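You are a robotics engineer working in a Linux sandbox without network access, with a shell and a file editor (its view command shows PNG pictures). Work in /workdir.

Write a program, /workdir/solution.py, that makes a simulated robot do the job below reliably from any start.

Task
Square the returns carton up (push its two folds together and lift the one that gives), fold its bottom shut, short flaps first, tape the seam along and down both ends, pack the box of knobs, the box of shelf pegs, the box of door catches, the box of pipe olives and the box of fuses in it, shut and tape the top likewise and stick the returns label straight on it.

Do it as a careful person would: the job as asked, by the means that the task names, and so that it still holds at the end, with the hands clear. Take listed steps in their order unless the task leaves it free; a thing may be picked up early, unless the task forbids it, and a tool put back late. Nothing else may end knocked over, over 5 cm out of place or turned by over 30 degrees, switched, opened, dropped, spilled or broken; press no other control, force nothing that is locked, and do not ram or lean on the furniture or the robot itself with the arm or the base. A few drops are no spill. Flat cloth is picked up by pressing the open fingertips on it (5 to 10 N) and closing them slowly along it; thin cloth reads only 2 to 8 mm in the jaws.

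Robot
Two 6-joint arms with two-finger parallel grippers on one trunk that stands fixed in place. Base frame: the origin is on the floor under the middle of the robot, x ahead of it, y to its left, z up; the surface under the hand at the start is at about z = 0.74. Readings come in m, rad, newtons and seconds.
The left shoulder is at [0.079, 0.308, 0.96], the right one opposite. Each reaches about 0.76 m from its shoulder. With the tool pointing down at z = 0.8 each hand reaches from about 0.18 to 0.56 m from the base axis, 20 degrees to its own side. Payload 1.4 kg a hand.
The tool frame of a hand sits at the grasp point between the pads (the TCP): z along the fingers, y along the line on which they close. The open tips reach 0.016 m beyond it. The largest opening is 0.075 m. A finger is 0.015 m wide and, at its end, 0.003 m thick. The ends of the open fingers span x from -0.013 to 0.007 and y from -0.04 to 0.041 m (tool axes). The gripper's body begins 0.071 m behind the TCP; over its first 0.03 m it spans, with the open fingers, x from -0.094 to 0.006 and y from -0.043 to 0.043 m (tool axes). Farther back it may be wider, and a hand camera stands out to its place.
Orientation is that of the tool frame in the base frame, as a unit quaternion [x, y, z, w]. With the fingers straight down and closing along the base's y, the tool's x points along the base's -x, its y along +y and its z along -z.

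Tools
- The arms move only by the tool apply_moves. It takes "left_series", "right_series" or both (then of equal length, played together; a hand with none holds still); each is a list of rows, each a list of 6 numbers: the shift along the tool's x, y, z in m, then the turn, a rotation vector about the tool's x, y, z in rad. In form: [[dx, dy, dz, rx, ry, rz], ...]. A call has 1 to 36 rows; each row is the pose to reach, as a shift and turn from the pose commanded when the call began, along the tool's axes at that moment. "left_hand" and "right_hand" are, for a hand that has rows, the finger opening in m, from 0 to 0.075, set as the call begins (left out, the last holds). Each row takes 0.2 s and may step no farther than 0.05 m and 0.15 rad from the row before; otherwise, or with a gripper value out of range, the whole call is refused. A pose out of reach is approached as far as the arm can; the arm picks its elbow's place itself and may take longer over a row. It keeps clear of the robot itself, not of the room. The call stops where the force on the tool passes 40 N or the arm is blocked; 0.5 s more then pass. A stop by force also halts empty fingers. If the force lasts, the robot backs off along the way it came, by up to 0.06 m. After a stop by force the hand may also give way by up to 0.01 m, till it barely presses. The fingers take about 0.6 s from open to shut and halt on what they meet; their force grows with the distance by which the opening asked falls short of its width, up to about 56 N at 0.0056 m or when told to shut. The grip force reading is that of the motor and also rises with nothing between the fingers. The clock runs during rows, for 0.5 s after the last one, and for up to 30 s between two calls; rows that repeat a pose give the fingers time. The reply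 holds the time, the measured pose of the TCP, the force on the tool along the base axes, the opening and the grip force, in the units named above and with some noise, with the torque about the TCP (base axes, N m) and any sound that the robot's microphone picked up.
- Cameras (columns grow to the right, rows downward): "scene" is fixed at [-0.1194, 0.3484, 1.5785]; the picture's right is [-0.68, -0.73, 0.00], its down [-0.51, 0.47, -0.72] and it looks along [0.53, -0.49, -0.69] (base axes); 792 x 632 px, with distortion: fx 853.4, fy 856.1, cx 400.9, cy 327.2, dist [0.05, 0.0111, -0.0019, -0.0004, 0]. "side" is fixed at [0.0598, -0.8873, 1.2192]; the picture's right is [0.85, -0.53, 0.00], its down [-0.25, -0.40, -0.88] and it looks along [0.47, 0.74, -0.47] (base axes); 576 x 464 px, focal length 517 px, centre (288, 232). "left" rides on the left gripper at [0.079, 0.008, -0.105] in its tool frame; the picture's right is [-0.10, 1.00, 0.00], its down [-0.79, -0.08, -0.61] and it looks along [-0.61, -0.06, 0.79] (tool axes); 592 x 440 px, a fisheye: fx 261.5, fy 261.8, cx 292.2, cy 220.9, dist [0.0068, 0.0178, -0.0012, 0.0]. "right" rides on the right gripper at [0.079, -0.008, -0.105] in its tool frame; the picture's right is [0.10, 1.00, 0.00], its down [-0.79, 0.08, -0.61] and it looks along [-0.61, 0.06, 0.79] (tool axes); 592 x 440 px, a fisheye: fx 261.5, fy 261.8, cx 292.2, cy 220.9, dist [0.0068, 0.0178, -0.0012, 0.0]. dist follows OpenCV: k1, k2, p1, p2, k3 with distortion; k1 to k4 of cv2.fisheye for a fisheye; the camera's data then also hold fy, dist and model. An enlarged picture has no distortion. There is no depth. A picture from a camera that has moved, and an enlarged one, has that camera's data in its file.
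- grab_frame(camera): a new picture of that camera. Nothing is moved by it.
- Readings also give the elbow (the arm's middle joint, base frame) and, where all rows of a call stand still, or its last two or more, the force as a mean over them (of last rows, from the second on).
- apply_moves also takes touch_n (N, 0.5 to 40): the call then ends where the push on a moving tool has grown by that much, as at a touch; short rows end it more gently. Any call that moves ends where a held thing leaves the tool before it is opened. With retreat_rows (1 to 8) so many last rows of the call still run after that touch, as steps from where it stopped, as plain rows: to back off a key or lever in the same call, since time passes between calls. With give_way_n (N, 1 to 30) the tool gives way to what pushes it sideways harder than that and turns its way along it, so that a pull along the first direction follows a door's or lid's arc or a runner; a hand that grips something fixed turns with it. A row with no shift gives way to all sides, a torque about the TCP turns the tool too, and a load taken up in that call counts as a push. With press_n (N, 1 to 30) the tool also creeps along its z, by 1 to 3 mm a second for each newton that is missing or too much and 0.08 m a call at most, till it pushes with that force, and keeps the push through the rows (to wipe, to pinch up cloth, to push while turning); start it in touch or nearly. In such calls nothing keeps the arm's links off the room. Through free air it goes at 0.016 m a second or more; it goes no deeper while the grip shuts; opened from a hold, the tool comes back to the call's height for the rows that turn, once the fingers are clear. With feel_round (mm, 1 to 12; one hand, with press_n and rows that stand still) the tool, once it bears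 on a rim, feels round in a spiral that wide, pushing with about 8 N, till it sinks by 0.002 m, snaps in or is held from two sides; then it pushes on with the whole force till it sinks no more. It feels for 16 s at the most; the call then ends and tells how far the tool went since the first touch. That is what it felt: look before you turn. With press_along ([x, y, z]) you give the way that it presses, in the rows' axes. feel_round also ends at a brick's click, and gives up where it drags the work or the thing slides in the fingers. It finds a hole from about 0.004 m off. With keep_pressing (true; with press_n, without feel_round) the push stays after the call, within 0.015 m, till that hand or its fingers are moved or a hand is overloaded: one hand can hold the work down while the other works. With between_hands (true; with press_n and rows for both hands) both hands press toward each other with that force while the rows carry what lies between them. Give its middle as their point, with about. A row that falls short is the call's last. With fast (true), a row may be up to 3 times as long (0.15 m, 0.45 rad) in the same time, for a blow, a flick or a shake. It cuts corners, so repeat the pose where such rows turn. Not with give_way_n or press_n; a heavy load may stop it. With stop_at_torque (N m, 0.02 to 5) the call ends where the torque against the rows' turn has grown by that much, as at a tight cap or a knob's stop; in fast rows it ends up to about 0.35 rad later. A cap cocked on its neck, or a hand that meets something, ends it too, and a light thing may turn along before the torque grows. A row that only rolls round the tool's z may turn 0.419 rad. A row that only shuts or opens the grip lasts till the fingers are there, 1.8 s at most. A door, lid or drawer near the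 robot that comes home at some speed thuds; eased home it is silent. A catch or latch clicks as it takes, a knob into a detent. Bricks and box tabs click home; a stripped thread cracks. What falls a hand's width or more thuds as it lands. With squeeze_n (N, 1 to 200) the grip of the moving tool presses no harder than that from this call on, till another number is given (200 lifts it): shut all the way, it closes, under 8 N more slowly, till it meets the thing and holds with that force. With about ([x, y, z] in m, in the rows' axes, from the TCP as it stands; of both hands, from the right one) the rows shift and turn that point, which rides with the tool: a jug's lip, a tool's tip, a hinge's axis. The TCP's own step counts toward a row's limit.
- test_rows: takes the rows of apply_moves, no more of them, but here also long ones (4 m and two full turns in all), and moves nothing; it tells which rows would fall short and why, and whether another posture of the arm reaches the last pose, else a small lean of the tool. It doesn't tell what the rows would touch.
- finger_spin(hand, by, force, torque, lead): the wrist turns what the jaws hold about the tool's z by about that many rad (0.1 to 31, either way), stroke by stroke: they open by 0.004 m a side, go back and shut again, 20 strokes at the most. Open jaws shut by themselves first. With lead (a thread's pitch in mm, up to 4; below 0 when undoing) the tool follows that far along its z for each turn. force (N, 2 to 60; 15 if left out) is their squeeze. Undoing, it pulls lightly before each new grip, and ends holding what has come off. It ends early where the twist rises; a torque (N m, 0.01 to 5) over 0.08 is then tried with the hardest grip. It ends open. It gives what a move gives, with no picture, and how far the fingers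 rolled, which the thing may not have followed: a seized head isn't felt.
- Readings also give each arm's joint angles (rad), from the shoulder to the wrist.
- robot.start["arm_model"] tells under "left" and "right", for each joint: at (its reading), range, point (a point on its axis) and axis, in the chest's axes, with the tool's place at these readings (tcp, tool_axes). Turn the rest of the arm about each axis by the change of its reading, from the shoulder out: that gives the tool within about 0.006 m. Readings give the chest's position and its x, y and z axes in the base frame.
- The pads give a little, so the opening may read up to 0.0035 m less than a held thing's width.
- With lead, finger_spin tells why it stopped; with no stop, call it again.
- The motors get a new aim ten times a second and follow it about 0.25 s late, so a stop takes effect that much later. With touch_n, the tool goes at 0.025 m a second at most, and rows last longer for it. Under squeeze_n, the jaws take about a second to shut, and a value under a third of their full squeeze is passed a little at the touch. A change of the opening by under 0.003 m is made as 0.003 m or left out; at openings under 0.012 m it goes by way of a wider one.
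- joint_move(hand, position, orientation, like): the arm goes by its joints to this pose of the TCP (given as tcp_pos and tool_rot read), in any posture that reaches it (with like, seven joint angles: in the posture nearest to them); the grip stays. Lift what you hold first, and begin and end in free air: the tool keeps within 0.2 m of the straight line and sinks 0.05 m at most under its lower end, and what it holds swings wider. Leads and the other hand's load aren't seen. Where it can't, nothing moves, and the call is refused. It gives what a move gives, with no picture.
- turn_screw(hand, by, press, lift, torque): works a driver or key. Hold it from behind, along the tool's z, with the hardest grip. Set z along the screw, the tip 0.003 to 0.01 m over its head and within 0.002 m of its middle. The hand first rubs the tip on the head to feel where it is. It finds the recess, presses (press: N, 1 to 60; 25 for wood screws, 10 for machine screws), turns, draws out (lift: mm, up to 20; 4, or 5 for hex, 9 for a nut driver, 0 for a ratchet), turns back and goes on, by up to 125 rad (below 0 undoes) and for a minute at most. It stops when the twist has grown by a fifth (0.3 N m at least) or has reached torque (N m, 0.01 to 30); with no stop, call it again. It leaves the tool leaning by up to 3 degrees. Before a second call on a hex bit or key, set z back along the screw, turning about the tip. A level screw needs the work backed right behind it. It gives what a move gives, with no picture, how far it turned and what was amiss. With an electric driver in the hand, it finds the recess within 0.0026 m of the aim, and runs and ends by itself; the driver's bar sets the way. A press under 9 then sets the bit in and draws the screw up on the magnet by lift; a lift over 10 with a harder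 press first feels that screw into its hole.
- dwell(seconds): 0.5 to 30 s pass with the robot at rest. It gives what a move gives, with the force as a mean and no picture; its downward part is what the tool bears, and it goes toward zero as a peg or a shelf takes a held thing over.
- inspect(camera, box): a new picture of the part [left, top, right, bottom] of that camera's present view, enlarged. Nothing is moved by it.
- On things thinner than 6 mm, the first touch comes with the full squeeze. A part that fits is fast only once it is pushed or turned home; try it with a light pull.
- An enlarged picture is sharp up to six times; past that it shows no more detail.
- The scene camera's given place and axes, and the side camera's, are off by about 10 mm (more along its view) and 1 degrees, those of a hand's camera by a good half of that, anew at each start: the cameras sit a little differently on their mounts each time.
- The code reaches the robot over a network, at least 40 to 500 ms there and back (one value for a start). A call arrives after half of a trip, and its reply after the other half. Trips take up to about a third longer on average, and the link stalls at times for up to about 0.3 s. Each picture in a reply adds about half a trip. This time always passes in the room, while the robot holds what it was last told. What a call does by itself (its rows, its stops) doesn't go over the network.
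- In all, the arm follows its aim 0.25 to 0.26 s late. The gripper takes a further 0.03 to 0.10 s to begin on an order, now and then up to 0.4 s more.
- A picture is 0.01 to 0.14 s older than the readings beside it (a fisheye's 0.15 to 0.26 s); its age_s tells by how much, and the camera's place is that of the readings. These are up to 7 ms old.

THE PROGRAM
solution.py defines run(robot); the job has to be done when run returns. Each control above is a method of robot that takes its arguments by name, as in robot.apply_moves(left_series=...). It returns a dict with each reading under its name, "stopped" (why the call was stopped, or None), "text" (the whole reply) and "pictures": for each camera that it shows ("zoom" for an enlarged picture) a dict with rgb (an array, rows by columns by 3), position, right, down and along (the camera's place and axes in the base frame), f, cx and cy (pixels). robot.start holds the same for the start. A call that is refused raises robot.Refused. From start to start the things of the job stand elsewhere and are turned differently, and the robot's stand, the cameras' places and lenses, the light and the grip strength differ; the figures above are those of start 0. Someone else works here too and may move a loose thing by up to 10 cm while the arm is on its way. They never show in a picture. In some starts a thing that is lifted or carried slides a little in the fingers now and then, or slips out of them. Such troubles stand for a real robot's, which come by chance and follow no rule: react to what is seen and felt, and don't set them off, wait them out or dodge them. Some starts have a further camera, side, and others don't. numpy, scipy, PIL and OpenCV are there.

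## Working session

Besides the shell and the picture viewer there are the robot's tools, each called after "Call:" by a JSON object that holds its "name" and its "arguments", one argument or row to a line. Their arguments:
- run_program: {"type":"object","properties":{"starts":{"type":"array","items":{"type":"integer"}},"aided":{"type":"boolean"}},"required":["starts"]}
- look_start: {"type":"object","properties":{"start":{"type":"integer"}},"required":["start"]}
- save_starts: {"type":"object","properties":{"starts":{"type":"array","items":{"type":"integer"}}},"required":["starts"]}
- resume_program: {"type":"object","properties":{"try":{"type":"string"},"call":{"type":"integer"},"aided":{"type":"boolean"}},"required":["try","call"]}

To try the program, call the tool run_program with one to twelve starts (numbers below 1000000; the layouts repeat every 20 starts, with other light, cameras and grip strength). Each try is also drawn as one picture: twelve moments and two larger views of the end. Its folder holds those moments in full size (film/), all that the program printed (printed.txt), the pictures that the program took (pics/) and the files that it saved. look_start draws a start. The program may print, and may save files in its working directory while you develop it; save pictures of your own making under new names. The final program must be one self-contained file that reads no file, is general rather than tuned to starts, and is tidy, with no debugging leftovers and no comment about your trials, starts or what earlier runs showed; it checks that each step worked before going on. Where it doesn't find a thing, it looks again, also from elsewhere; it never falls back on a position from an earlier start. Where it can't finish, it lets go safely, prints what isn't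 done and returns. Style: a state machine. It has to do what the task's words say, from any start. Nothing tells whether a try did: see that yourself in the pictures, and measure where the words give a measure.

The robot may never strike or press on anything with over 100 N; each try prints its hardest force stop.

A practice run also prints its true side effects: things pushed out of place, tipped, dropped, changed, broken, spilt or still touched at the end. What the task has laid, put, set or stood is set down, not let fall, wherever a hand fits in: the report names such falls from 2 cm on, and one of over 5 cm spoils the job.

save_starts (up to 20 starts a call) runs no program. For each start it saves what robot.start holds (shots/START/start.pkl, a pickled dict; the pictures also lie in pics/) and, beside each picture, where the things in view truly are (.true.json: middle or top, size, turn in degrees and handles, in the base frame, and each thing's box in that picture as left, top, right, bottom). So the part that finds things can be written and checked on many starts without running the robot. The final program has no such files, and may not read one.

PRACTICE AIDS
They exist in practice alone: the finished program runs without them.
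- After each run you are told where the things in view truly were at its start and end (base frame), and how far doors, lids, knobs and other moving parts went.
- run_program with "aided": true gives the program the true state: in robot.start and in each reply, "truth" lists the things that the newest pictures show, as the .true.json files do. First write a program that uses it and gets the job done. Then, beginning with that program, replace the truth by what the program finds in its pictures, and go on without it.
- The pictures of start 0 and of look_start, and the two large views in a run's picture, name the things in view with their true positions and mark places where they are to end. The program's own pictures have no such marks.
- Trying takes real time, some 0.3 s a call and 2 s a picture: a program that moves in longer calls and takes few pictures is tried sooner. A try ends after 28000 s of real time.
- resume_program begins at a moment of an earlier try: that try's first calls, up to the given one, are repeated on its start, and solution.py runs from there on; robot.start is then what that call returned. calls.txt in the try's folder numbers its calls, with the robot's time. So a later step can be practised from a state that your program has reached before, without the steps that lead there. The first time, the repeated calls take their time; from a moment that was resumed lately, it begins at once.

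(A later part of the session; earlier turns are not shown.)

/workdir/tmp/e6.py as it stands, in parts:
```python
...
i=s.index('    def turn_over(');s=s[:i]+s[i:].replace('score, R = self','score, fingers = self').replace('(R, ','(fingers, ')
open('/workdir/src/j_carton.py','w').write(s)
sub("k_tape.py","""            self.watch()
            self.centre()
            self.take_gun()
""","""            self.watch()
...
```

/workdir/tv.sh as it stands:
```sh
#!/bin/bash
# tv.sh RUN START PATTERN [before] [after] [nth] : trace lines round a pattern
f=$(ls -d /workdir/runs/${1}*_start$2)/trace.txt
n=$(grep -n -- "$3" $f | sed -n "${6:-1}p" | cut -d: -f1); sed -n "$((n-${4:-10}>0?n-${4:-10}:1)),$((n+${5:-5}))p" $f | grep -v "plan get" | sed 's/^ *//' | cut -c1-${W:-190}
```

```bash
cd /workdir && cat src/m_job.py && cat src/z_dev.py
```

```text
# ----------------------------------------------------------------------------
# The job.
# ----------------------------------------------------------------------------
class State(enum.IntEnum):
    (SURVEY, CLEAR, SQUARE, STAND, BOTTOM_SHORT, BOTTOM_LONG, BOTTOM_TAPE, TURN, PACK,
     TOP_SHORT, TOP_LONG, TOP_TAPE, STOW, PEEL, LAY, PRESS, DONE) = range(17)


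AIMS = ("find the things", "make room for the carton", "square the carton up", "stand it on end",
        "fold the bottom's short flaps", "fold the bottom's long flaps", "tape the bottom", "turn the carton over",
        "pack the boxes", "fold the top's short flaps", "fold the top's long flaps", "tape the top",
        "put the tape gun back", "peel the label off", "lay it on the carton", "press it on")
TRIES = 6


class Job(Labelling):
    """Each state's step returns the state to go to, or None for the next one. A step that meets trouble is
    backed out of and tried again from what is seen then."""

    def __init__(self, robot):
        super().__init__(robot)
        self.mishaps = Trouble, robot.Refused, ValueError, LookupError
        self.state = State.SURVEY
        self.tries = dict.fromkeys(State, 0)
        self.packed, self.taped = {}, None
        self.label_is, self.label_plan = "fed", None

    @property
    def site(self):
        return self.top_site if self.state >= State.TURN else self.bottom_site

    def steps(self):
        return {State.SURVEY: self.survey, State.CLEAR: self.clear, State.SQUARE: self.square, State.STAND: self.stand,
                State.BOTTOM_SHORT: self.fold_short, State.BOTTOM_LONG: self.fold_long, State.BOTTOM_TAPE: self.seal,
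                State.TURN: self.turn, State.PACK: self.pack_next,
                State.TOP_SHORT: self.fold_short, State.TOP_LONG: self.fold_long, State.TOP_TAPE: self.seal,
                State.STOW: self.stow_gun, State.PEEL: self.peel_label, State.LAY: self.lay_label, State.PRESS: self.press_label}

    def run(self):
        troubled = False
        while self.state is not State.DONE:
            if self.checkpoint(): return  # DEV
            try:
                self.state = self.fall_back() if troubled else self.steps()[self.state]() or State(self.state + 1)
                troubled = False
            except self.mishaps as trouble:
                print(f"While trying to {AIMS[self.state]}: {trouble}.")
                note("!!! TROUBLE", self.state.name, trouble, *([] if isinstance(trouble, Trouble) else [__import__("traceback").format_exc()]))  # DEV
                self.tries[self.state] += 1
                self.back_off()
                if self.tries[self.state] >= TRIES:
                    return self.give_up()
                troubled = True
        self.checkpoint()  # DEV
        print("The carton is packed, taped and labelled.")

    def fall_back(self):
        """Looks at the carton after some trouble, and gives the state that suits it."""
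        self.set_down()
        if self.state is not State.SURVEY:
            self.eyes.loosen(carton_doubt(0.008, 0.06, 0.04, dict.fromkeys(range(4), 0.1)))
            self.stand_back()
            self.watch(sure=0.8)
        if self.state in (State.SQUARE, State.STAND) and not self.on_end() and self.carton.corner < rad(78):
            return State.CLEAR if self.carton.corner < rad(45) else State.SQUARE
        if self.state in (State.STAND, State.BOTTOM_SHORT, State.BOTTOM_LONG):
            return max(self.state, State.BOTTOM_SHORT) if self.on_end() else State.STAND
        if self.state >= State.PEEL:
            return {"fed": State.PEEL, "held": State.LAY, "laid": State.PRESS}[self.label_is]
        return self.state

    def clear(self):
        self.bottom_site, self.top_site = self.choose_site(BOTTOM_SITES, 0.16), self.choose_site(TOP_SITES, 0.1)
        self.make_room(self.keep_out(), open_carton(self.top_site))

    def seal(self):
        if self.taped is not self.state:
            self.tape()
        if not self.check_tape():
            self.taped = None
            if self.tries[self.state] < 2:
                raise Trouble("the tape has gaps")
            print("The tape may still have gaps.")

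    def turn(self):
        if self.least(LONG) > 70:
            self.eyes.expect(self.carton.folded(range(4), SHUT).upended(), carton_doubt(0.003, 0.015))
        if not self.on_end():
            self.turn_over()
        if not self.on_end():
            raise Trouble("the carton isn't upright")

    def pack_next(self):
        waiting = [name for name in BOXES if name not in self.packed]
        if waiting:
            self.centre()
            if not self.over_carton(waiting[0]) and self.out_of_reach(waiting[0]):
                self.draw_off(waiting[0])
            self.pack(waiting[0])
            if waiting[0] not in self.packed:
                raise Trouble(f"the {waiting[0]} isn't in the carton")
            self.tries[self.state] = 0
            return State.PACK

    def back_off(self):
        """Takes the load off both hands and sets down what they hold."""
        for step in (self.ease_off, self.set_down):
            try:
                step()
            except self.mishaps as trouble:
                note("!!! in recovery", step.__name__, trouble)  # DEV
                print(f"While backing off: {trouble}.")

    def give_up(self):
        with contextlib.suppress(*self.mishaps):
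            self.travel(PARKED)
        print("Not done:", "; ".join(AIMS[self.state:]) + ".")

    def ease_off(self):
        self.move({hand: arm.now for hand, arm in self.arms.items()})
        empty = [hand for hand in HANDS if hand not in self.holding and not (hand == "left" and self.label_is == "held")]
        self.grip({hand: max(self.arms[hand].width, 0.03) for hand in empty if self.arms[hand].width > 0.0009} or {"left": self.arms["left"].width})
        self.retreat([hand for hand, arm in self.arms.items() if gaps_of(arm.balls(), self.blocks()) < 0.02])

    def set_down(self):
        """Puts back what is still between the fingers, and looks for what isn't."""
        for hand, (name, grip, width) in list(self.holding.items()):
            arm = self.arms[hand]
            self.grip({hand: 0}, hold=5)
            if arm.width > 0.012:
                self.holding[hand] = name, grip, arm.width
                self.put(hand, self.things[name].T, min(OPEN, width + 0.028))
            else:
                del self.holding[hand]
                arm.let_go()
                self.things[name] = self.things[name].placed(level(arm.now @ inv(grip), origin(self.things[name].T)[2]))
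                self.find(name)


def run(robot):
    Job(robot).run()


# ---- development only -------------------------------------------------------
np.set_printoptions(suppress=True, linewidth=200)
def dev_start():
    m = re.search(r"start(\d+)", os.getcwd()); return int(m.group(1)) if m else -1
def plain(o):
    if isinstance(o, enum.Enum): return ("@enum", o.name)
    if isinstance(o, dict): return ("@dict", [(plain(k), plain(v)) for k, v in o.items()])
    if isinstance(o, (list, tuple)): return ("@list" if isinstance(o, list) else "@tuple", [plain(v) for v in o])
    if globals().get(type(o).__name__) is type(o) and type(o).__name__ != "Rotation":
        return ("@obj", type(o).__name__, {k: plain(v) for k, v in o.__dict__.items() if k not in ("robot", "mishaps", "motion", "tone", "rgb", "views_seen", "reply", "last", "truth") and not (k == "arms" and isinstance(o, Eyes))})
    return o
def unplain(o):
    if not isinstance(o, tuple): return o
    if o[0] == "@enum": return State[o[1].replace("LABEL", "PEEL")]
    if o[0] == "@dict": return {unplain(k): unplain(v) for k, v in o[1]}
    if o[0] == "@obj":
        x = object.__new__(globals()[o[1]]); x.__dict__.update({k: unplain(v) for k, v in o[2].items()}); return x
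    return (list if o[0] == "@list" else tuple)(unplain(v) for v in o[1])
def dev_truth(self):
    T = getattr(self.eyes, "truth", {})
    c = T.get("returns carton")
    if not c: return ""
    return f" TRUE {c['centre']} yaw {c['yaw']} tilt {c['tilt']} " + " ".join("".join(w[0] for w in n.split()[2:]) + f"={t['now']:.0f}" for n, t in T.items() if "now" in t and "carton" in n and abs(t["now"]) > 3)
def show(self, label, views, fit):
    if fit is None: return note(f"  see {label}: nothing")
    t = fit.thing
    s = f"  see {label} [{self.calls()}] {'+'.join(v.camera[:2] for v in views)} share {fit.share:.2f} m {fit.merit:.2f} n {fit.count} " + "/".join(f"{(m > 0.3).mean():.2f}" if len(m) else "-" for m in fit.met)
    if isinstance(t, Carton):
        s += f" p {origin(t.T).round(3)} wall {origin(t.wall(3)).round(3)} yaw {deg(yaw_of(axis(t.T, 0))):.1f} up {axis(t.T, 2)[2]:.2f} corner {deg(t.corner):.0f} flaps {[round(deg(t.flaps[1, k])) for k in range(4)]}" + ("" if label in ("learn", "flat") else dev_truth(self))
    else:
        s += f" p {at(t.T, GUN_MIDDLE if isinstance(t, Gun) else NOWHERE).round(3)} yaw {deg(yaw_of(axis(t.T, 0))):.1f}"
        for n, k in getattr(self.eyes, "truth", {}).items():
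            if n.split()[-1] in label.split() and "carton" not in n: s += f" TRUE {k.get('centre')} {k.get('yaw')} {k.get('tilt')}"
    note(s)
    os.makedirs("see", exist_ok=True)
    name = f"see/{self.calls():04d}_{len(os.listdir('see')):03d}_{label.split(' shown')[0].replace(' ', '_')}"
    shown = [v for v in views if True][-4:] if len(views) != len(fit.cameras) else views
    ims = []
    for v in views[:16]:
        match = [T for T in fit.cameras if gap(T, v.T)[0] < 0.06 and gap(T, v.T)[1] < 0.25]
        if not match: continue
        T0, v.T = v.T, min(match, key=lambda T: gap(T, v.T)[0] + gap(T, v.T)[1])
        im = v.rgb.copy(); O = Outline(v, t, self.screens("carton") if isinstance(t, Carton) else (), spacing=6)
        for p, k in zip(O.uv, O.met()): cv2.circle(im, tuple((p * 16).astype(int)), 18, (0, 255, 0) if k > 0.3 else (255, 0, 255), -1, cv2.LINE_AA, 4)
        v.T = T0
        ims.append(cv2.resize(im, (528, 420), interpolation=cv2.INTER_AREA))
    if ims: cv2.imwrite(name + ".jpg", np.hstack(ims[:4])[:, :, ::-1])
    if len(views) <= 4:
        with open(name + ".pkl", "wb") as f:
            pickle.dump({"job": plain(self), "views": plain(views), "fit": plain(t), "images": [cv2.imencode(".jpg", v.rgb, [cv2.IMWRITE_JPEG_QUALITY, 97, cv2.IMWRITE_JPEG_SAMPLING_FACTOR, cv2.IMWRITE_JPEG_SAMPLING_FACTOR_444])[1] for v in views]}, f)
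def checkpoint(self):
    t = getattr(self, "reply", self.robot.start)["time_s"]
    note(f"=== {self.state.name} call {self.calls()} t={t:.1f} real {time.time() - T_REAL:.0f}")
    with open(f"cp_{self.calls():04d}_{self.state.name}.pkl", "wb") as f: pickle.dump({"t": t, "call": self.calls(), "job": plain(self)}, f)
    return self.state.name in STOP
def dump(self, views):
    with open("survey.pkl", "wb") as f:
        pickle.dump({"job": plain(self), "views": plain(views), "images": [cv2.imencode(".jpg", v.rgb, [cv2.IMWRITE_JPEG_QUALITY, 97, cv2.IMWRITE_JPEG_SAMPLING_FACTOR, cv2.IMWRITE_JPEG_SAMPLING_FACTOR_444])[1] for v in views]}, f)
    if DUMP_ONLY: raise SystemExit
Job.show, Job.checkpoint, Job.dump = show, checkpoint, dump
T_REAL = time.time()
def revive(data, robot):
    job = unplain(data); job.robot = robot; job.__dict__.setdefault("taped", None); job.mishaps = Trouble, robot.Refused, ValueError, LookupError; job.eyes.motion, job.eyes.arms = job, job.arms
    return job
def run(robot):
    import traceback
    robot.no_side = dev_start() // 20 % 2 == 1 and NO_SIDE
    job = None
    if robot.start["time_s"] > 0:
        found = []
        for f in glob.glob(f"/workdir/runs/{RESUME}*_start{dev_start()}/cp_*.pkl"):
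            call = int(os.path.basename(f).split("_")[1])
            try: t = [float(l.split()[1]) for l in open(os.path.dirname(f) + "/calls.txt") if l.split()[0] == str(call)]
            except OSError: continue
            if t and abs(t[0] - robot.start["time_s"]) < 2.5: found.append(f)
        f = max(found); d = pickle.load(open(f, "rb"))
        job = revive(d["job"], robot); job.base = d["call"]; job.tries = dict.fromkeys(State, 0); note("resumed", f)
    else: job = Job(robot)
    try: (EXPERIMENT or Job.run)(job)
    except SystemExit: pass
    except Exception: note("!!! CRASH", traceback.format_exc()); raise
STOP, NO_SIDE, EXPERIMENT, RESUME, DUMP_ONLY = (), True, None, "", False
```

```bash
cd /workdir && cat src/c_motion.py
```

```text
# ----------------------------------------------------------------------------
# Moving the arms.
# ----------------------------------------------------------------------------
ROW_TIME, ROW_SHIFT, ROW_TURN, ROWS = 0.2, 0.049, 0.148, 36
SIDE = {"left": 1, "right": -1}
PARKED = {hand: pose((0.27, 0.5 * side, 1.0), aimed(0.75 * side, 0.35)) for hand, side in SIDE.items()}


class Slipped(Trouble):
    """A held thing has left the fingers."""


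class Blocked(Trouble):
    """An arm can't follow its command."""


class Crowded(Trouble):
    """The robot would stop a move, since it takes an arm too near itself or the other one."""


class Path:
    """Poses for a tool, and how it is to push in each: with a force at a point of the tool, and a twist."""

    def __init__(self, poses, force=NOWHERE, point=TIP, twist=NOWHERE):
        self.poses = np.reshape(poses, (-1, 4, 4))
        force = np.broadcast_to(force, (len(self.poses), 3))
        self.wrench = np.hstack([force, twist + np.cross(along(self.poses, point), force)])


class Arm:
    """One arm: where it is, where it is meant to be, and what it holds."""

    def __init__(self, hand, reply):
        self.hand = hand
        self.linkage = AS_READ[hand]
        self.read(reply)
        self.rest()
        self.let_go()

    def read(self, reply):
        R = Rotation.from_quat(reply[self.hand + "_tool_rot"]).as_matrix()
        self.reported = pose(reply[self.hand + "_tcp_pos"], R)
        self.readings = AS_READ[self.hand].inverse(self.reported)[0]
        self.angles = reply[self.hand + "_joint angles"]
        self.width = reply[self.hand + "_gripper_width"]

    def rest(self):
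        """Takes the present posture for the one that is commanded."""
        self.meant = self.sent = self.readings
        self.wrench, self.trend, self.trim = np.zeros((3, 6))

    def take(self, weight, middle, balls=NO_BALLS):
        self.weight, self.middle, self.held = weight, middle, balls

    def let_go(self):
        self.take(0.0, NOWHERE)

    @property
    def joints(self):
        """The readings, less what the joints give under the present load."""
        return self.readings - self.linkage.give * (self.sent - self.readings)

    @property
    def now(self):
        return self.linkage.forward(self.joints)

    @property
    def goal(self):
        return self.linkage.forward(self.meant)

    def balls(self, Q=None, width=None):
        return self.linkage.balls(self.joints if Q is None else Q, self.width if width is None else width, self.held)

    def bearing(self, poses, wrench):
        """The postures for some poses, and those to command so that the soft joints hold them under load."""
        Q = self.linkage.inverse(poses)[0]
        load = np.concatenate(np.broadcast_arrays(Z, np.cross(along(poses, self.middle), Z)), -1) * self.weight
        return Q, Q + self.linkage.torques(Q, wrench + load) * (1 + self.linkage.give) / STIFFNESS

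    def strain(self, poses, loaded):
        """How far commanded postures lie ahead of their poses, as a share of what an arm bears for long."""
        distance, angle = gap(self.linkage.forward(loaded), poses)
        return np.maximum(distance / 0.12, angle / 0.42)

    def commands(self, poses, wrench, brief=False):
        """The postures to command for a row of poses, each joint led by as much as friction holds it back."""
        (Q, loaded), trends = self.bearing(poses, wrench), []
        if not brief:
            loaded = Q + times(1 / np.maximum(self.strain(poses, loaded), 1), loaded - Q)
        for step in np.diff(np.vstack([self.meant, Q]), axis=0):
            self.trend = np.clip(self.trend + step / 0.006, -1, 1)
            trends.append(self.trend)
        self.meant, self.wrench = Q[-1], wrench[-1]
        return np.clip(loaded + FRICTION_LAG * trends + self.trim, JOINT_LOW, JOINT_HIGH)


class Motion:
    """Plans free ways for the two arms, and turns poses in the base frame into rows."""

    def __init__(self, robot):
        self.robot = robot
        self.arms = {hand: Arm(hand, robot.start) for hand in HANDS}
        self.room = dict(FIXTURES)
        self.heard = []

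    def read(self, reply):
        for arm in self.arms.values():
            arm.read(reply)
        self.heard += [sound.strip() for sound in str(reply.get("heard") or "").split(",") if sound]
        self.reply = reply  # DEV
        return reply

    def blocks(self, but=()):
        return [b for name, blocks in self.room.items() if name not in but for b in blocks]

    def rate(self, hand, poses, width=0.0, but=(), solid=(), held=NO_BALLS, wrench=None, **exempt):
        """How well an arm can take each row of poses: about its least gap, in m, or below zero.
        A stretched elbow rates low, since the force readings run wild there."""
        arm = self.arms[hand]
        Q, spare = arm.linkage.inverse(poses)
        if wrench is not None:
            loaded = arm.bearing(poses, wrench)[1]
            spare = np.minimum(spare, 0.05 + np.minimum(loaded - JOINT_LOW, JOINT_HIGH - loaded).min(-1))
        spare = np.atleast_1d(spare.min(-1))
        score, reached = spare - 1, spare > 0.04
        if reached.any():
            Q = Q.reshape(-1, *Q.shape[-2:])[reached]
            gaps = gaps_of(arm.linkage.balls(Q, width, held), [*self.blocks(but), *solid], **exempt)
            gaps = np.minimum(gaps, 0.0025 + 0.07 * np.maximum(Q[..., 2] - STRETCHED, 0))
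            score[reached] = np.minimum(gaps.min(-1), 0.08 * spare[reached])
        return score

    def move(self, paths, speed=0.1, turn=0.7, grip=None, hold=0, brief=False, **options):
        """Takes each hand of paths through its poses, all in step, and sets the grips that are named."""
        paths = {hand: path if isinstance(path, Path) else Path(path) for hand, path in paths.items()}
        count = max([len(path.poses) for path in paths.values()] + [1])
        ways, lengths = {}, np.zeros(count)
        for hand in {*paths, *(grip or ())}:
            arm = self.arms[hand]
            poses, wrench = arm.goal[None], arm.wrench[None]
            if hand in paths:
                poses, wrench = np.concatenate([poses, paths[hand].poses]), np.vstack([wrench, paths[hand].wrench])
            index = np.minimum(np.arange(count + 1), len(poses) - 1)
            ways[hand] = poses[index], wrench[index]
            told = arm.linkage.forward(arm.bearing(*ways[hand])[1])
            distance, angle = gap(told[:-1], told[1:])
            lengths = np.max([lengths, distance / (speed * ROW_TIME), angle / (turn * ROW_TIME)], 0)
        marks = np.concatenate([[0], np.cumsum(lengths + 1e-6)])
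        stops = [0] + [marks[i + 1] for i in range(count) if i == count - 1 or lengths[i:i + 2].max() > 1]
        rows = np.concatenate([np.linspace(a, b, math.ceil(b - a) + 1)[1:] for a, b in zip(stops, stops[1:])])
        place = np.interp(np.pad(rows, (0, hold), "edge"), marks, np.arange(count + 1))
        i = np.minimum(place.astype(int), count - 1)
        s = place - i
        self.send({hand: self.arms[hand].commands(between(poses[i], poses[i + 1], s),
                                                  wrench[i] + times(s, wrench[i + 1] - wrench[i]), brief)
                   for hand, (poses, wrench) in ways.items()}, grip, **options)

    def send(self, postures, grip=None, tested=False, **options):
        """Plays rows of postures, with more of them between those that lie too far apart."""
        postures = {hand: np.vstack([self.arms[hand].sent, Q]) for hand, Q in postures.items()}
        while True:
            poses = {hand: AS_READ[hand].forward(Q) for hand, Q in postures.items()}
            steps = [np.maximum(*np.divide(gap(T[:-1], T[1:]), [[ROW_SHIFT], [ROW_TURN]])) for T in poses.values()]
            long = np.flatnonzero(np.max(steps, 0) > 1)
            if not len(long):
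                break
            postures = {hand: np.insert(Q, long + 1, (Q[long] + Q[long + 1]) / 2, 0) for hand, Q in postures.items()}
        call = {hand + "_hand": float(np.clip(width, 0, OPEN)) for hand, width in (grip or {}).items()}
        first = 0
        while first < len(steps[0]):
            rows = {hand: inv(T[first]) @ T[first + 1:first + 1 + ROWS] for hand, T in poses.items()}
            wide = np.max([gap(S, pose())[1] for S in rows.values()], 0) > 2.6
            n = int(np.argmax(wide)) if wide.any() else len(wide)
            series = {hand + "_series": np.hstack([origin(S), rotvec(S[:, :3, :3])])[:n].round(6).tolist() for hand, S in rows.items()}
            if tested and any("fall short" in key for key in self.robot.test_rows(**series)):
                note("!!! crowded", self.robot.test_rows(**series)["text"][:200])  # DEV
                for arm in map(self.arms.get, postures):
                    arm.meant = arm.joints
                raise Crowded("the arms are in each other's way")
            reply = self.read(self.robot.apply_moves(**series, **call, **options))
            first, call = first + n, {}
            for hand, Q in postures.items():
                self.arms[hand].sent = Q[first]
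            self.trace(postures, first == len(steps[0]))  # DEV
            self.check(reply, postures)

    def check(self, reply, hands):
        """Raises Trouble if a call was cut short, with the commanded poses known again."""
        short = [key for key in reply if key.startswith(("left hand", "right hand"))]
        if not reply["stopped"] and not short:
            return
        for hand in sorted(HANDS, key=lambda hand: hand in hands):
            self.anchor(self.arms[hand])
        why = reply["stopped"] or short[0]
        if "robot's body" in reply["text"]:
            self.room["robot"] = [(T, half + 0.01) for T, half in self.room["robot"]]
        raise (Slipped if "left the tool" in why else Blocked if "blocked" in why else Trouble)(why.split(";")[0])

    def anchor(self, arm):
        """Commands an arm to stay where it is."""
        arm.rest()
        turn = Rotation.from_matrix(arm.reported[:3, :3]).as_quat()
        try:
            self.read(self.robot.joint_move(hand=arm.hand, position=origin(arm.reported).tolist(),
                                            orientation=turn.tolist(), like=arm.angles))
        except self.robot.Refused:
            arm.rest()

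    def grip(self, widths, hold=2, **options):
        self.move({}, grip=widths, hold=hold, **options)

    def off_course(self, hand):
        arm = self.arms[hand]
        return origin(arm.now) - origin(arm.goal)

    def settle(self, *hands, within=0.002):
        """Takes up what the joints' friction has left of the way to the poses that are meant.
        A hand that is farther off has met something, and is left as it is."""
        for most in (0.014, 0.022, 0.022):
            postures = {}
            for arm in map(self.arms.get, hands):
                distance, angle = gap(arm.now, arm.goal)
                if within < max(distance, 0.1 * angle) < most:
                    left = np.clip(arm.linkage.step(arm.meant, nudge_between(arm.now, arm.goal)), -0.06, 0.06)
                    trend = np.where(np.abs(left) > 0.002, np.sign(left), arm.trend)
                    arm.trim = arm.trim + np.where(trend * arm.trend > 0, left, 0)
                    arm.trend = trend
                    postures[arm.hand] = arm.commands(arm.goal[None], arm.wrench[None]).repeat(2, 0)
            if not postures:
                return
            self.send(postures)
            hands, within = list(postures), 1.4 * within

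    def way(self, hand, T, width, other, margin, wary=0.0):
        """Postures along a free way to a pose, with the other arm in the posture given, if any; or None.
        A wary way keeps so much farther from that arm."""
        arm, solid = self.arms[hand], self.blocks()
        partner = (vec(0, 0, -9)[None], vec(0.0)) if other is None else self.arms[OTHER[hand]].balls(other)
        goal = np.clip(arm.linkage.inverse(T)[0], JOINT_LOW, JOINT_HIGH)
        if gaps_of(arm.balls(goal, width), [], other=partner) < 0.002:
            return None

        def gaps(Q):
            """Besides the gaps: the wrist stays ahead of the shoulder, and the elbow bent."""
            out = dot(arm.linkage.chain(Q)[0][..., 4, :] - SHOULDER[hand], heading(Q[..., 0]))
            balls = arm.balls(Q, width)
            bent = np.minimum(out - 0.03, 0.1 * (Q[..., 2] - STRETCHED))
            return np.stack([np.minimum(gaps_of(balls, solid), bent), off_balls(*balls, *partner) - wary], -1)

        return route(arm.meant, goal, gaps, margin)

    def ways(self, goals, widths, margin, wary=0.0):
        """A free way for each hand, if they go one after the other; or None."""
        orders = [list(goals), list(goals)[::-1]][:len(goals)]
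        for order, margin in [(order, m) for m in (margin, margin / 2, margin / 5) for order in orders]:
            ways, other = {}, self.arms[OTHER[order[0]]].joints
            for hand in order:
                ways[hand] = self.way(hand, goals[hand], widths[hand], other, margin, wary)
                if ways[hand] is None:
                    break
                other = ways[hand][-1]
            else:
                return ways
        for hand in goals: note("  no way", hand, origin(self.arms[hand].now).round(2), origin(goals[hand]).round(2), "other", origin(self.arms[OTHER[hand]].now).round(2), [(n, round(float(gaps_of(self.arms[hand].balls(Q, widths[hand]), b)), 3)) for Q in (self.arms[hand].meant, self.arms[hand].linkage.inverse(goals[hand])[0]) for n, b in self.room.items() if gaps_of(self.arms[hand].balls(Q, widths[hand]), b) < 0.01], [round(float(gaps_of(self.arms[hand].balls(Q, widths[hand]), [], other=self.arms[OTHER[hand]].balls())), 3) for Q in (self.arms[hand].meant, self.arms[hand].linkage.inverse(goals[hand])[0])])  # DEV
        return None

    def travel(self, goals, grip=None, margin=0.025):
        """Goes to poses through free air, round whatever is in the way."""
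        grip = grip or {}
        widths = {hand: max(self.arms[hand].width, grip.get(hand, 0)) for hand in goals}
        for wary in (0, 0.015, 0.03, 0.05):
            ways = self.ways(goals, widths, margin, wary)
            if ways is None and len(goals) == 2 and goals is not PARKED:
                self.travel(PARKED)
                ways = self.ways(goals, widths, margin, wary)
            if ways is None:
                break
            with contextlib.suppress(Crowded):
                return self.follow(ways, widths, grip, margin + 2 * wary)
        raise Trouble("an arm finds no free way")

    def follow(self, ways, widths, grip, margin):
        """Takes the arms along free ways: both at once where they keep a margin between them, else in turn."""
        turns = [{hand: Q} for hand, Q in ways.items()]
        if len(ways) == 2:
            count = max(map(len, ways.values()))
            both = {hand: ndimage.zoom(Q, (count / len(Q), 1), order=1, mode="nearest") for hand, Q in ways.items()}
            left, right = (self.arms[hand].balls(both[hand], widths[hand]) for hand in HANDS)
            if off_balls(*left, *right).min() > margin:
                turns = [both]
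        for postures in turns:
            for hand in postures:
                self.arms[hand].trim = np.zeros(6)
            self.move({hand: self.arms[hand].linkage.forward(Q) for hand, Q in postures.items()}, 0.23, 0.68,
                      {hand: grip[hand] for hand in postures if hand in grip}, hold=1, tested=True)

    def calls(self):  # DEV
        return getattr(self.robot, "_n", 1) - 1 + getattr(self, "base", 0)  # DEV

    def trace(self, hands, last):  # DEV
        reply = self.reply  # DEV
        s = f"[{self.calls()}] t={reply['time_s']:.1f}"  # DEV
        for h in sorted(hands):  # DEV
            arm = self.arms[h]  # DEV
            e = (origin(arm.now) - origin(arm.goal)) * 1000 * last  # DEV
            a = deg(gap(arm.now, arm.goal)[1]) * last  # DEV
            s += f" {h[0]} p={(origin(arm.now) * 1000).round().astype(int).tolist()} e={e.round().astype(int).tolist()} a={a:.0f}{' q=%.2f/%.2f' % (arm.readings[2], arm.sent[2]) if arm.readings[2] < 0.85 else ''} F={np.round(reply[h + '_force']).astype(int).tolist()} w={arm.width * 1000:.0f}{'/%.0f' % reply[h + '_gripper_force'] if reply[h + '_gripper_force'] > 3 and arm.width > 0.0009 else ''}".replace(", ", ",")  # DEV
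        s += "".join(f" | {k}: {v}" for k, v in reply.items() if v and not k.startswith(("left_", "right_", "chest", "text", "time_s", "pictures", "truth", "arm_model", "stops so", "stopped in")) and "joints allow" not in k)  # DEV
        note("   ", s[:300])  # DEV
```

```bash
cd /workdir && S='s/share \([0-9.]*\).* p \[\(.*\)\] wall.*yaw \(.*\) up/\1 [\2] yaw \3/'; W=200 ./tv.sh 068 228 "squaring" 2 32 | sed "$S"; for r in 062 063 065 068; do grep -H "  squaring" runs/${r}_start*/trace.txt | awk '{print $1,$3,$4,$5,$6,$7,$8,$9,$10}' | sed 's/runs.//; s/.trace.txt://'; done
```

```text
=== SQUARE call 89 t=125.8 real 416
plan square the carton: 0.0200 (96 of 288)
squaring 0.1 [0.014] [15] [0.5] [0.25] [0.] 0.011 0.026
[91] t=131.9 l p=[527,-5,811] e=[4,-1,3] a=1 F=[-2,2,0] w=0 r p=[533,-454,811] e=[1,0,3] a=0 F=[1,0,1] w=0
see watch [94] sc+le+ri 0.95 [ 0.532 -0.231  0.746] yaw -89.6 0.00 corner 2 flaps [0, 0, -1, -1] TRUE [0.531, -0.146, 0.742] yaw -89.
[95] t=134.9 l p=[523,-5,765] e=[0,0,3] a=0 F=[2,-1,1] w=0 r p=[532,-452,766] e=[0,2,2] a=0 F=[0,0,1] w=0
[96] t=136.1 l p=[523,-4,762] e=[0,1,-1] a=0 F=[0,1,1] w=0 r p=[531,-454,762] e=[0,0,-1] a=0 F=[0,0,1] w=0
[97] t=137.0 l p=[523,-7,754] e=[0,2,-1] a=0 F=[-4,2,1] w=0 r p=[530,-452,756] e=[-1,-2,0] a=0 F=[-1,0,1] w=0
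[98] t=138.7 l p=[523,-10,754] e=[0,8,-4] a=1 F=[-3,6,6] w=0 r p=[532,-438,755] e=[1,3,-3] a=1 F=[0,-4,3] w=0
[99] t=141.8 l p=[523,-11,754] e=[0,7,-4] a=2 F=[-2,12,15] w=0 r p=[526,-424,771] e=[-7,13,-13] a=4 F=[-1,-12,-1] w=0
[100] t=144.6 l p=[523,-10,754] e=[0,8,-3] a=2 F=[1,9,12] w=0 r p=[525,-414,810] e=[-8,10,-12] a=4 F=[-1,-10,1] w=0
[101] t=146.7 l p=[523,-7,753] e=[0,9,-4] a=2 F=[0,7,6] w=0 r p=[531,-394,846] e=[-3,6,-10] a=2 F=[3,-6,1] w=0
span 0.4238 0.3954
[102] t=151.0 l p=[543,-62,756] e=[19,50,-14] a=12 F=[-10,16,7] w=0 r p=[535,-353,916] e=[0,-17,13] a=4 F=[4,-3,10] w=0
[103] t=154.4 l p=[542,39,887] e=[-1,1,-9] a=1 F=[0,0,-1] w=0
[104] t=159.2 r p=[528,-310,905] e=[-7,-55,49] a=12 F=[-4,-10,14] w=0
[105] t=165.1 r p=[535,-394,903] e=[0,-1,-6] a=1 F=[4,1,1] w=0
[106] t=166.5 r p=[536,-425,954] e=[0,-2,-5] a=0 F=[-2,0,-1] w=0
[108] t=169.9 l p=[425,29,983] e=[0,0,-3] a=0 F=[1,0,0] w=0 r p=[471,-320,986] e=[-1,0,-2] a=1 F=[3,-1,0] w=0
see watch [111] sc+le+ri 0.21 [ 0.541 -0.241  0.828] yaw -95.2 -0.00 corner 86 flaps [1, 0, 0, 1] TRUE [0.556, -0.117, 0.742] yaw -97
see seek [112] sc+le+ri 0.97 [ 0.546 -0.195  0.773] yaw -97.3 0.00 corner 22 flaps [3, -1, -2, -1] TRUE [0.556, -0.117, 0.742] yaw -9
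!!! TROUBLE SQUARE the carton isn't square
[113] t=175.8 l p=[424,30,981] e=[-1,1,-2] a=0 F=[1,0,0] w=0 r p=[470,-320,985] e=[-1,0,0] a=0 F=[-3,1,-1] w=0
[114] t=177.1 l p=[424,30,981] e=[-1,1,-2] a=0 F=[1,0,0] w=0
=== SQUARE call 114 t=177.1 real 564
[116] t=181.4 l p=[317,-32,966] e=[0,2,-3] a=1 F=[0,0,-1] w=0 r p=[377,-334,1035] e=[-1,2,0] a=1 F=[2,-1,1] w=0
see watch [119] sc+le+ri 0.96 [ 0.546 -0.195  0.774] yaw -97.3 0.00 corner 22 flaps [2, -1, -2, 0] TRUE [0.556, -0.117, 0.742] yaw -9
=== CLEAR call 119 t=181.4 real 578
site [ 0.425 -0.15   0.74 ] -50.0 0.0
site [ 0.46  -0.155  0.74 ] -52.0 0.0
=== SQUARE call 119 t=181.4 real 579
plan square the carton: -0.0049 (0 of 288)
!!! TROUBLE SQUARE the arms can't square the carton
[120] t=185.5 l p=[316,-31,965] e=[-1,1,-1] a=0 F=[0,-1,0] w=0 r p=[376,-334,1034] e=[-1,0,0] a=0 F=[2,0,1] w=0
[121] t=186.9 l p=[316,-31,965] e=[-1,1,-1] a=0 F=[0,-1,0] w=0
062_start100 0.02 [15] [0.1] [0.1] [0.] 0.045 0.024 
062_start103 0.02 [15] [0.1] [0.1] [0.] 0.018 0.025 
062_start106 0.02 [15] [0.1] [0.4] [0.] 0.045 0.016 
062_start112 0.02 [15] [0.5] [0.1] [-0.025] 0.027 0.034 
062_start113 0.02 [15] [0.1] [0.1] [0.] 0.015 0.049 
062_start121 0.02 [23] [0.5] [0.55] [0.] 0.026 0.023 
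062_start124 0.02 [15] [0.1] [0.1] [0.] 0.029 0.026 
062_start125 0.02 [15] [0.1] [0.1] [0.] 0.017 0.032 
062_start128 0.1 [15] [0.5] [0.1] [-0.025] 0.02 0.012 
062_start128 0.12 [15] [0.5] [0.1] [-0.025] 0.026 0.012 
062_start128 0.12 [15] [0.5] [0.1] [-0.025] 0.025 0.012 
062_start131 0.04 [15] [0.1] [0.1] [0.] 0.042 0.03 
062_start134 0.02 [15] [0.5] [0.25] [0.] 0.021 0.021 
063_start141 0.02 [23] [0.5] [0.55] [-0.025] 0.02 0.025 
063_start141 0.02 [23] [0.5] [0.55] [-0.025] 0.022 0.028 
063_start146 0.02 [15] [0.1] [0.55] [0.] 0.052 0.026 
063_start150 0.02 [15] [0.1] [0.1] [0.] 0.019 0.021 
063_start152 0.02 [23] [0.5] [0.1] [0.] 0.014 0.016 
063_start155 0.02 [15] [0.1] [0.1] [0.] 0.052 0.031 
063_start157 0.08 [15] [0.5] [0.1] [0.] 0.023 0.02 
063_start160 0.02 [15] [0.1] [0.1] [0.] 0.038 0.023 
063_start165 0.02 [15] [0.1] [0.1] [0.] 0.021 0.032 
063_start169 0.04 [15] [0.1] [0.25] [0.] 0.031 0.024 
063_start176 0.02 [15] [0.5] [0.25] [-0.025] 0.03 0.015 
063_start178 0.06 [15] [0.3] [0.1] [0.] 0.012 0.013 
063_start179 0.02 [15] [0.5] [0.4] [-0.025] 0.013 0.019 
065_start181 0.02 [23] [0.5] [0.55] [-0.025] 0.016 0.025 
065_start187 0.02 [15] [0.1] [0.25] [0.] 0.025 0.026 
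065_start189 0.04 [15] [0.1] [0.25] [0.] 0.03 0.024 
065_start193 0.02 [15] [0.1] [0.1] [0.] 0.021 0.049 
065_start195 0.02 [15] [0.1] [0.1] [0.] 0.046 0.031 
065_start197 0.02 [15] [0.5] [0.25] [0.] 0.024 0.016 
065_start200 0.02 [15] [0.1] [0.1] [0.] 0.036 0.024 
065_start202 0.02 [15] [0.1] [0.4] [0.] 0.041 -0.004 
065_start202 0.02 [15] [0.1] [0.4] [0.] 0.044 -0.001 
065_start206 0.02 [15] [0.1] [0.55] [0.] 0.052 0.026 
065_start212 0.02 [15] [0.5] [0.1] [-0.025] 0.013 0.033 
065_start216 0.02 [15] [0.5] [0.25] [-0.025] 0.032 0.016 
065_start219 0.02 [15] [0.5] [0.4] [-0.025] 0.016 0.016 
068_start223 0.02 [0.014] [15] [0.1] [0.1] [0.] 0.022 0.025
068_start224 0.02 [0.014] [15] [0.1] [0.1] [0.] 0.028 0.026
068_start226 0.02 [0.014] [15] [0.1] [0.55] [0.] 0.052 0.026
068_start228 0.1 [0.014] [15] [0.5] [0.25] [0.] 0.011 0.026
068_start231 0.04 [0.014] [15] [0.1] [0.1] [0.] 0.046 0.03
068_start233 0.02 [0.014] [15] [0.1] [0.1] [0.] 0.021 0.049
068_start237 0.08 [0.014] [15] [0.5] [0.1] [0.] 0.023 0.02
068_start238 0.06 [0.014] [15] [0.5] [0.1] [0.] 0.04 0.016
068_start245 0.02 [0.014] [15] [0.1] [0.1] [0.] 0.017 0.032
068_start247 0.02 [0.014] [15] [0.1] [0.25] [0.] 0.024 0.025
068_start250 0.02 [0.014] [15] [0.1] [0.1] [0.] 0.021 0.021
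```

```bash
cd /workdir && S='s/share \([0-9.]*\).* p \[\(.*\)\] wall.*yaw \(.*\) up/\1 [\2] yaw \3/'; for a in "062 128 1" "062 128 2" "062 128 3" "063 157 1" "068 237 1" "068 238 1"; do set -- $a; echo "--- $a"; W=170 ./tv.sh $1 $2 "  squaring" 0 19 $3 | sed "$S" | grep -A8 -E "^ *span|squaring" | grep -v "^--" | tail -9; done
```

```text
--- 062 128 1
span 0.4088 0.3905
[103] t=174.9 l p=[499,-46,751] e=[0,64,-12] a=8 F=[1,0,1] w=0 r p=[512,-343,919] e=[0,-9,17] a=1 F=[0,-2,0] w=0 | stopped: stopped in row 15 (left hand): the force on th
!!! TROUBLE SQUARE stopped in row 15 (left hand): the force on the tool passed its limit at 40 N (the readings are from after the stop)
[106] t=178.1 l p=[500,-49,752] e=[1,1,0] a=0 F=[0,1,0] w=0 r p=[511,-346,918] e=[-1,-3,1] a=1 F=[-2,-1,0] w=0
[107] t=179.6 l p=[500,-49,752] e=[1,1,0] a=0 F=[-1,0,1] w=0
[108] t=181.2 l p=[494,-37,789] e=[-6,12,-23] a=4 F=[0,1,-3] w=0
[109] t=184.0 l p=[451,-32,899] e=[1,4,-5] a=1 F=[2,-1,0] w=0 r p=[498,-298,915] e=[0,-9,-1] a=2 F=[2,-2,2] w=0 | heard: thud
see watch [113] sc+si+le+ri 0.31 [ 0.509 -0.242  0.745] yaw -90.6 0.00 corner 3 flaps [5, -9, 4, 3
see seek [115] sc+si+le+ri 0.89 [ 0.51  -0.14   0.822] yaw -91.6 0.00 corner 67 flaps [0, 1, 1, -2
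--- 062 128 2
squaring 0.12 [15] [0.5] [0.1] [-0.025] 0.026 0.012
[116] t=197.9 l p=[432,52,980] e=[5,0,1] a=0 F=[2,-1,1] w=0
[117] t=200.3 r p=[480,-303,951] e=[1,0,0] a=0 F=[-3,-2,-1] w=0
[118] t=201.8 r p=[480,-309,898] e=[-1,3,-4] a=0 F=[-3,0,0] w=0
[119] t=210.1 r p=[491,-109,798] e=[0,0,0] a=0 F=[-3,-2,2] w=0
[120] t=213.7 r p=[482,-102,782] e=[28,31,-62] a=11 F=[2,1,1] w=0
[121] t=220.1 r p=[481,-253,907] e=[-2,0,-2] a=0 F=[4,2,1] w=0
[122] t=221.6 r p=[486,-280,955] e=[5,3,-3] a=1 F=[-3,-1,-1] w=0
[123] t=226.1 l p=[428,77,982] e=[0,0,-3] a=1 F=[1,-1,0] w=0 r p=[472,-199,989] e=[-1,1,2] a=0 F=[-1,0,0] w=0
--- 062 128 3
squaring 0.12 [15] [0.5] [0.1] [-0.025] 0.025 0.012
[156] t=280.1 l p=[487,34,808] e=[5,-3,0] a=0 F=[-2,2,0] w=0 r p=[465,-412,828] e=[-3,-2,-2] a=1 F=[3,-2,0] w=0
see watch [160] sc+si+le+ri 0.96 [ 0.504 -0.189  0.759] yaw -92.5 -0.00 corner 10 flaps [2, -2, -1
[161] t=284.2 l p=[484,38,763] e=[2,0,1] a=0 F=[0,0,1] w=0 r p=[468,-412,788] e=[-1,-2,2] a=0 F=[0,0,0] w=0
[162] t=285.5 l p=[481,37,761] e=[0,0,-2] a=0 F=[2,-2,0] w=0 r p=[467,-410,783] e=[-2,0,-2] a=0 F=[-2,0,0] w=0
[163] t=286.6 l p=[481,36,754] e=[0,3,-1] a=0 F=[-3,3,4] w=0 r p=[467,-406,776] e=[-3,0,-2] a=0 F=[1,0,0] w=0
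[164] t=288.2 l p=[481,32,755] e=[0,9,-3] a=1 F=[-1,4,8] w=0 r p=[465,-393,774] e=[-5,3,-6] a=2 F=[-2,-1,1] w=0
[165] t=296.3 l p=[473,-8,752] e=[0,0,0] a=0 F=[-1,6,0] w=0 r p=[475,-303,912] e=[0,0,0] a=0 F=[1,-4,7] w=0
[166] t=298.8 l p=[486,-58,751] e=[10,32,-12] a=6 F=[-3,12,5] w=0 r p=[475,-321,917] e=[0,-7,14] a=3 F=[-2,-2,11] w=0
--- 063 157 1
span 0.4185 0.3952
[78] t=122.5 l p=[476,-129,753] e=[18,31,-17] a=6 F=[-3,12,2] w=0 r p=[376,-381,919] e=[-4,-12,16] a=3 F=[-4,-4,10] w=0
[79] t=125.5 l p=[515,-38,881] e=[0,-1,-11] a=1 F=[1,-1,0] w=0
[80] t=130.2 r p=[410,-291,850] e=[0,5,-6] a=3 F=[-4,-4,4] w=0
[81] t=136.0 r p=[357,-422,907] e=[-1,0,-2] a=1 F=[3,0,0] w=0
[82] t=137.3 r p=[345,-449,956] e=[-1,0,-2] a=0 F=[1,0,-1] w=0
[83] t=139.6 l p=[412,-71,964] e=[-2,2,-6] a=1 F=[0,1,0] w=0 r p=[344,-272,997] e=[-1,-3,-1] a=0 F=[1,0,1] w=0
see watch [86] sc+le+ri 0.96 [ 0.426 -0.269  0.828] yaw -111.8 0.00 corner 83 flaps [-1, -1, -1, 0] TRU
=== STAND call 86 t=139.6 real 342
--- 068 237 1
span 0.4181 0.3973
[115] t=173.9 l p=[479,-124,751] e=[22,35,-19] a=7 F=[-2,10,2] w=0 r p=[375,-382,919] e=[-5,-12,16] a=4 F=[-4,-4,10] w=0
[116] t=177.0 l p=[517,-32,881] e=[0,0,-10] a=0 F=[1,-1,-2] w=0
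[117] t=181.8 r p=[412,-289,849] e=[1,7,-6] a=3 F=[-3,-3,4] w=0
[118] t=187.7 r p=[358,-422,906] e=[-1,1,-2] a=0 F=[3,1,0] w=0
[119] t=189.2 r p=[347,-450,956] e=[-1,0,-2] a=0 F=[0,1,-1] w=0
[121] t=191.8 l p=[414,-71,963] e=[0,1,-7] a=1 F=[2,-1,0] w=0 r p=[346,-269,998] e=[0,0,-1] a=0 F=[1,0,1] w=0
see watch [124] sc+le+ri 0.92 [ 0.428 -0.263  0.828] yaw -113.7 0.00 corner 82 flaps [0, -1, 0, -1] TRU
=== STAND call 124 t=191.8 real 591
--- 068 238 1
[113] t=136.4 l p=[509,-64,755] e=[-2,7,-2] a=1 F=[-2,4,6] w=0 r p=[514,-479,750] e=[-6,14,-8] a=3 F=[3,-3,0] w=0
span 0.4107 0.3944
[117] t=147.3 l p=[514,-96,750] e=[3,28,-19] a=6 F=[-5,12,5] w=0 r p=[522,-354,918] e=[1,-6,15] a=2 F=[2,-2,10] w=0
[118] t=150.3 l p=[511,5,884] e=[-2,2,-6] a=1 F=[-1,0,0] w=0
[119] t=154.9 r p=[517,-265,845] e=[-3,3,-10] a=3 q=0.81/0.82 F=[-4,-4,2] w=0
[120] t=160.7 r p=[519,-403,901] e=[-2,2,-8] a=1 F=[4,0,0] w=0
[121] t=161.8 r p=[519,-432,954] e=[-3,3,-5] a=1 q=0.82/0.78 F=[-6,0,-2] w=0
[123] t=164.4 l p=[311,-92,1034] e=[3,-3,5] a=1 F=[1,-1,0] w=0 r p=[466,-310,997] e=[-1,0,-2] a=1 F=[3,-1,2] w=0
see watch [126] sc+le+ri 0.97 [ 0.527 -0.24   0.827] yaw -91.0 0.00 corner 82 flaps [1, 0, -1, 0] TRUE 
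```

```bash
cd /workdir && ls runs/068_start228/film | head -20; ls runs/068_start228/see | grep jpg | head -30
```

```text
00_0s.png
01_14s.png
02_24s.png
03_44s.png
04_67s.png
05_83s.png
06_96s.png
07_117s.png
08_142s.png
09_170s.png
10_181s.png
11_213s.png
0001_000_flat.jpg
0005_002_learn.jpg
0006_004_learn.jpg
0012_006_learn.jpg
0013_008_learn.jpg
0019_010_learn.jpg
0020_012_learn.jpg
0024_014_learn.jpg
0025_016_learn.jpg
0029_018_learn.jpg
0030_020_learn.jpg
0034_022_learn.jpg
0034_024_learn.jpg
0038_026_learn.jpg
0038_028_learn.jpg
0039_030_learn.jpg
0039_032_locate_tape_gun.jpg
0039_033_locate_label.jpg
0039_034_locate_knobs.jpg
0039_035_locate_shelf_pegs.jpg
0039_036_locate_door_catches.jpg
0039_037_locate_pipe_olives.jpg
0039_038_locate_fuses.jpg
0043_039_confirm_knobs.jpg
0056_041_confirm_knobs.jpg
0060_043_confirm_shelf_pegs.jpg
0072_045_confirm_shelf_pegs.jpg
0076_047_confirm_pipe_olives.jpg
0089_049_confirm_pipe_olives.jpg
0094_051_watch.jpg
```

```bash
cd /workdir && ./py - <<'E'
import cv2, numpy as np
d='runs/068_start228/film/'
ims=[cv2.imread(d+f) for f in ('07_117s.png','08_142s.png','09_170s.png')]
print([i.shape for i in ims])
cv2.imwrite('tmp/a.png', np.hstack([cv2.resize(i,(528,420)) for i in ims]))
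E
```

```text
[(400, 640, 3), (400, 640, 3), (400, 640, 3)]
```

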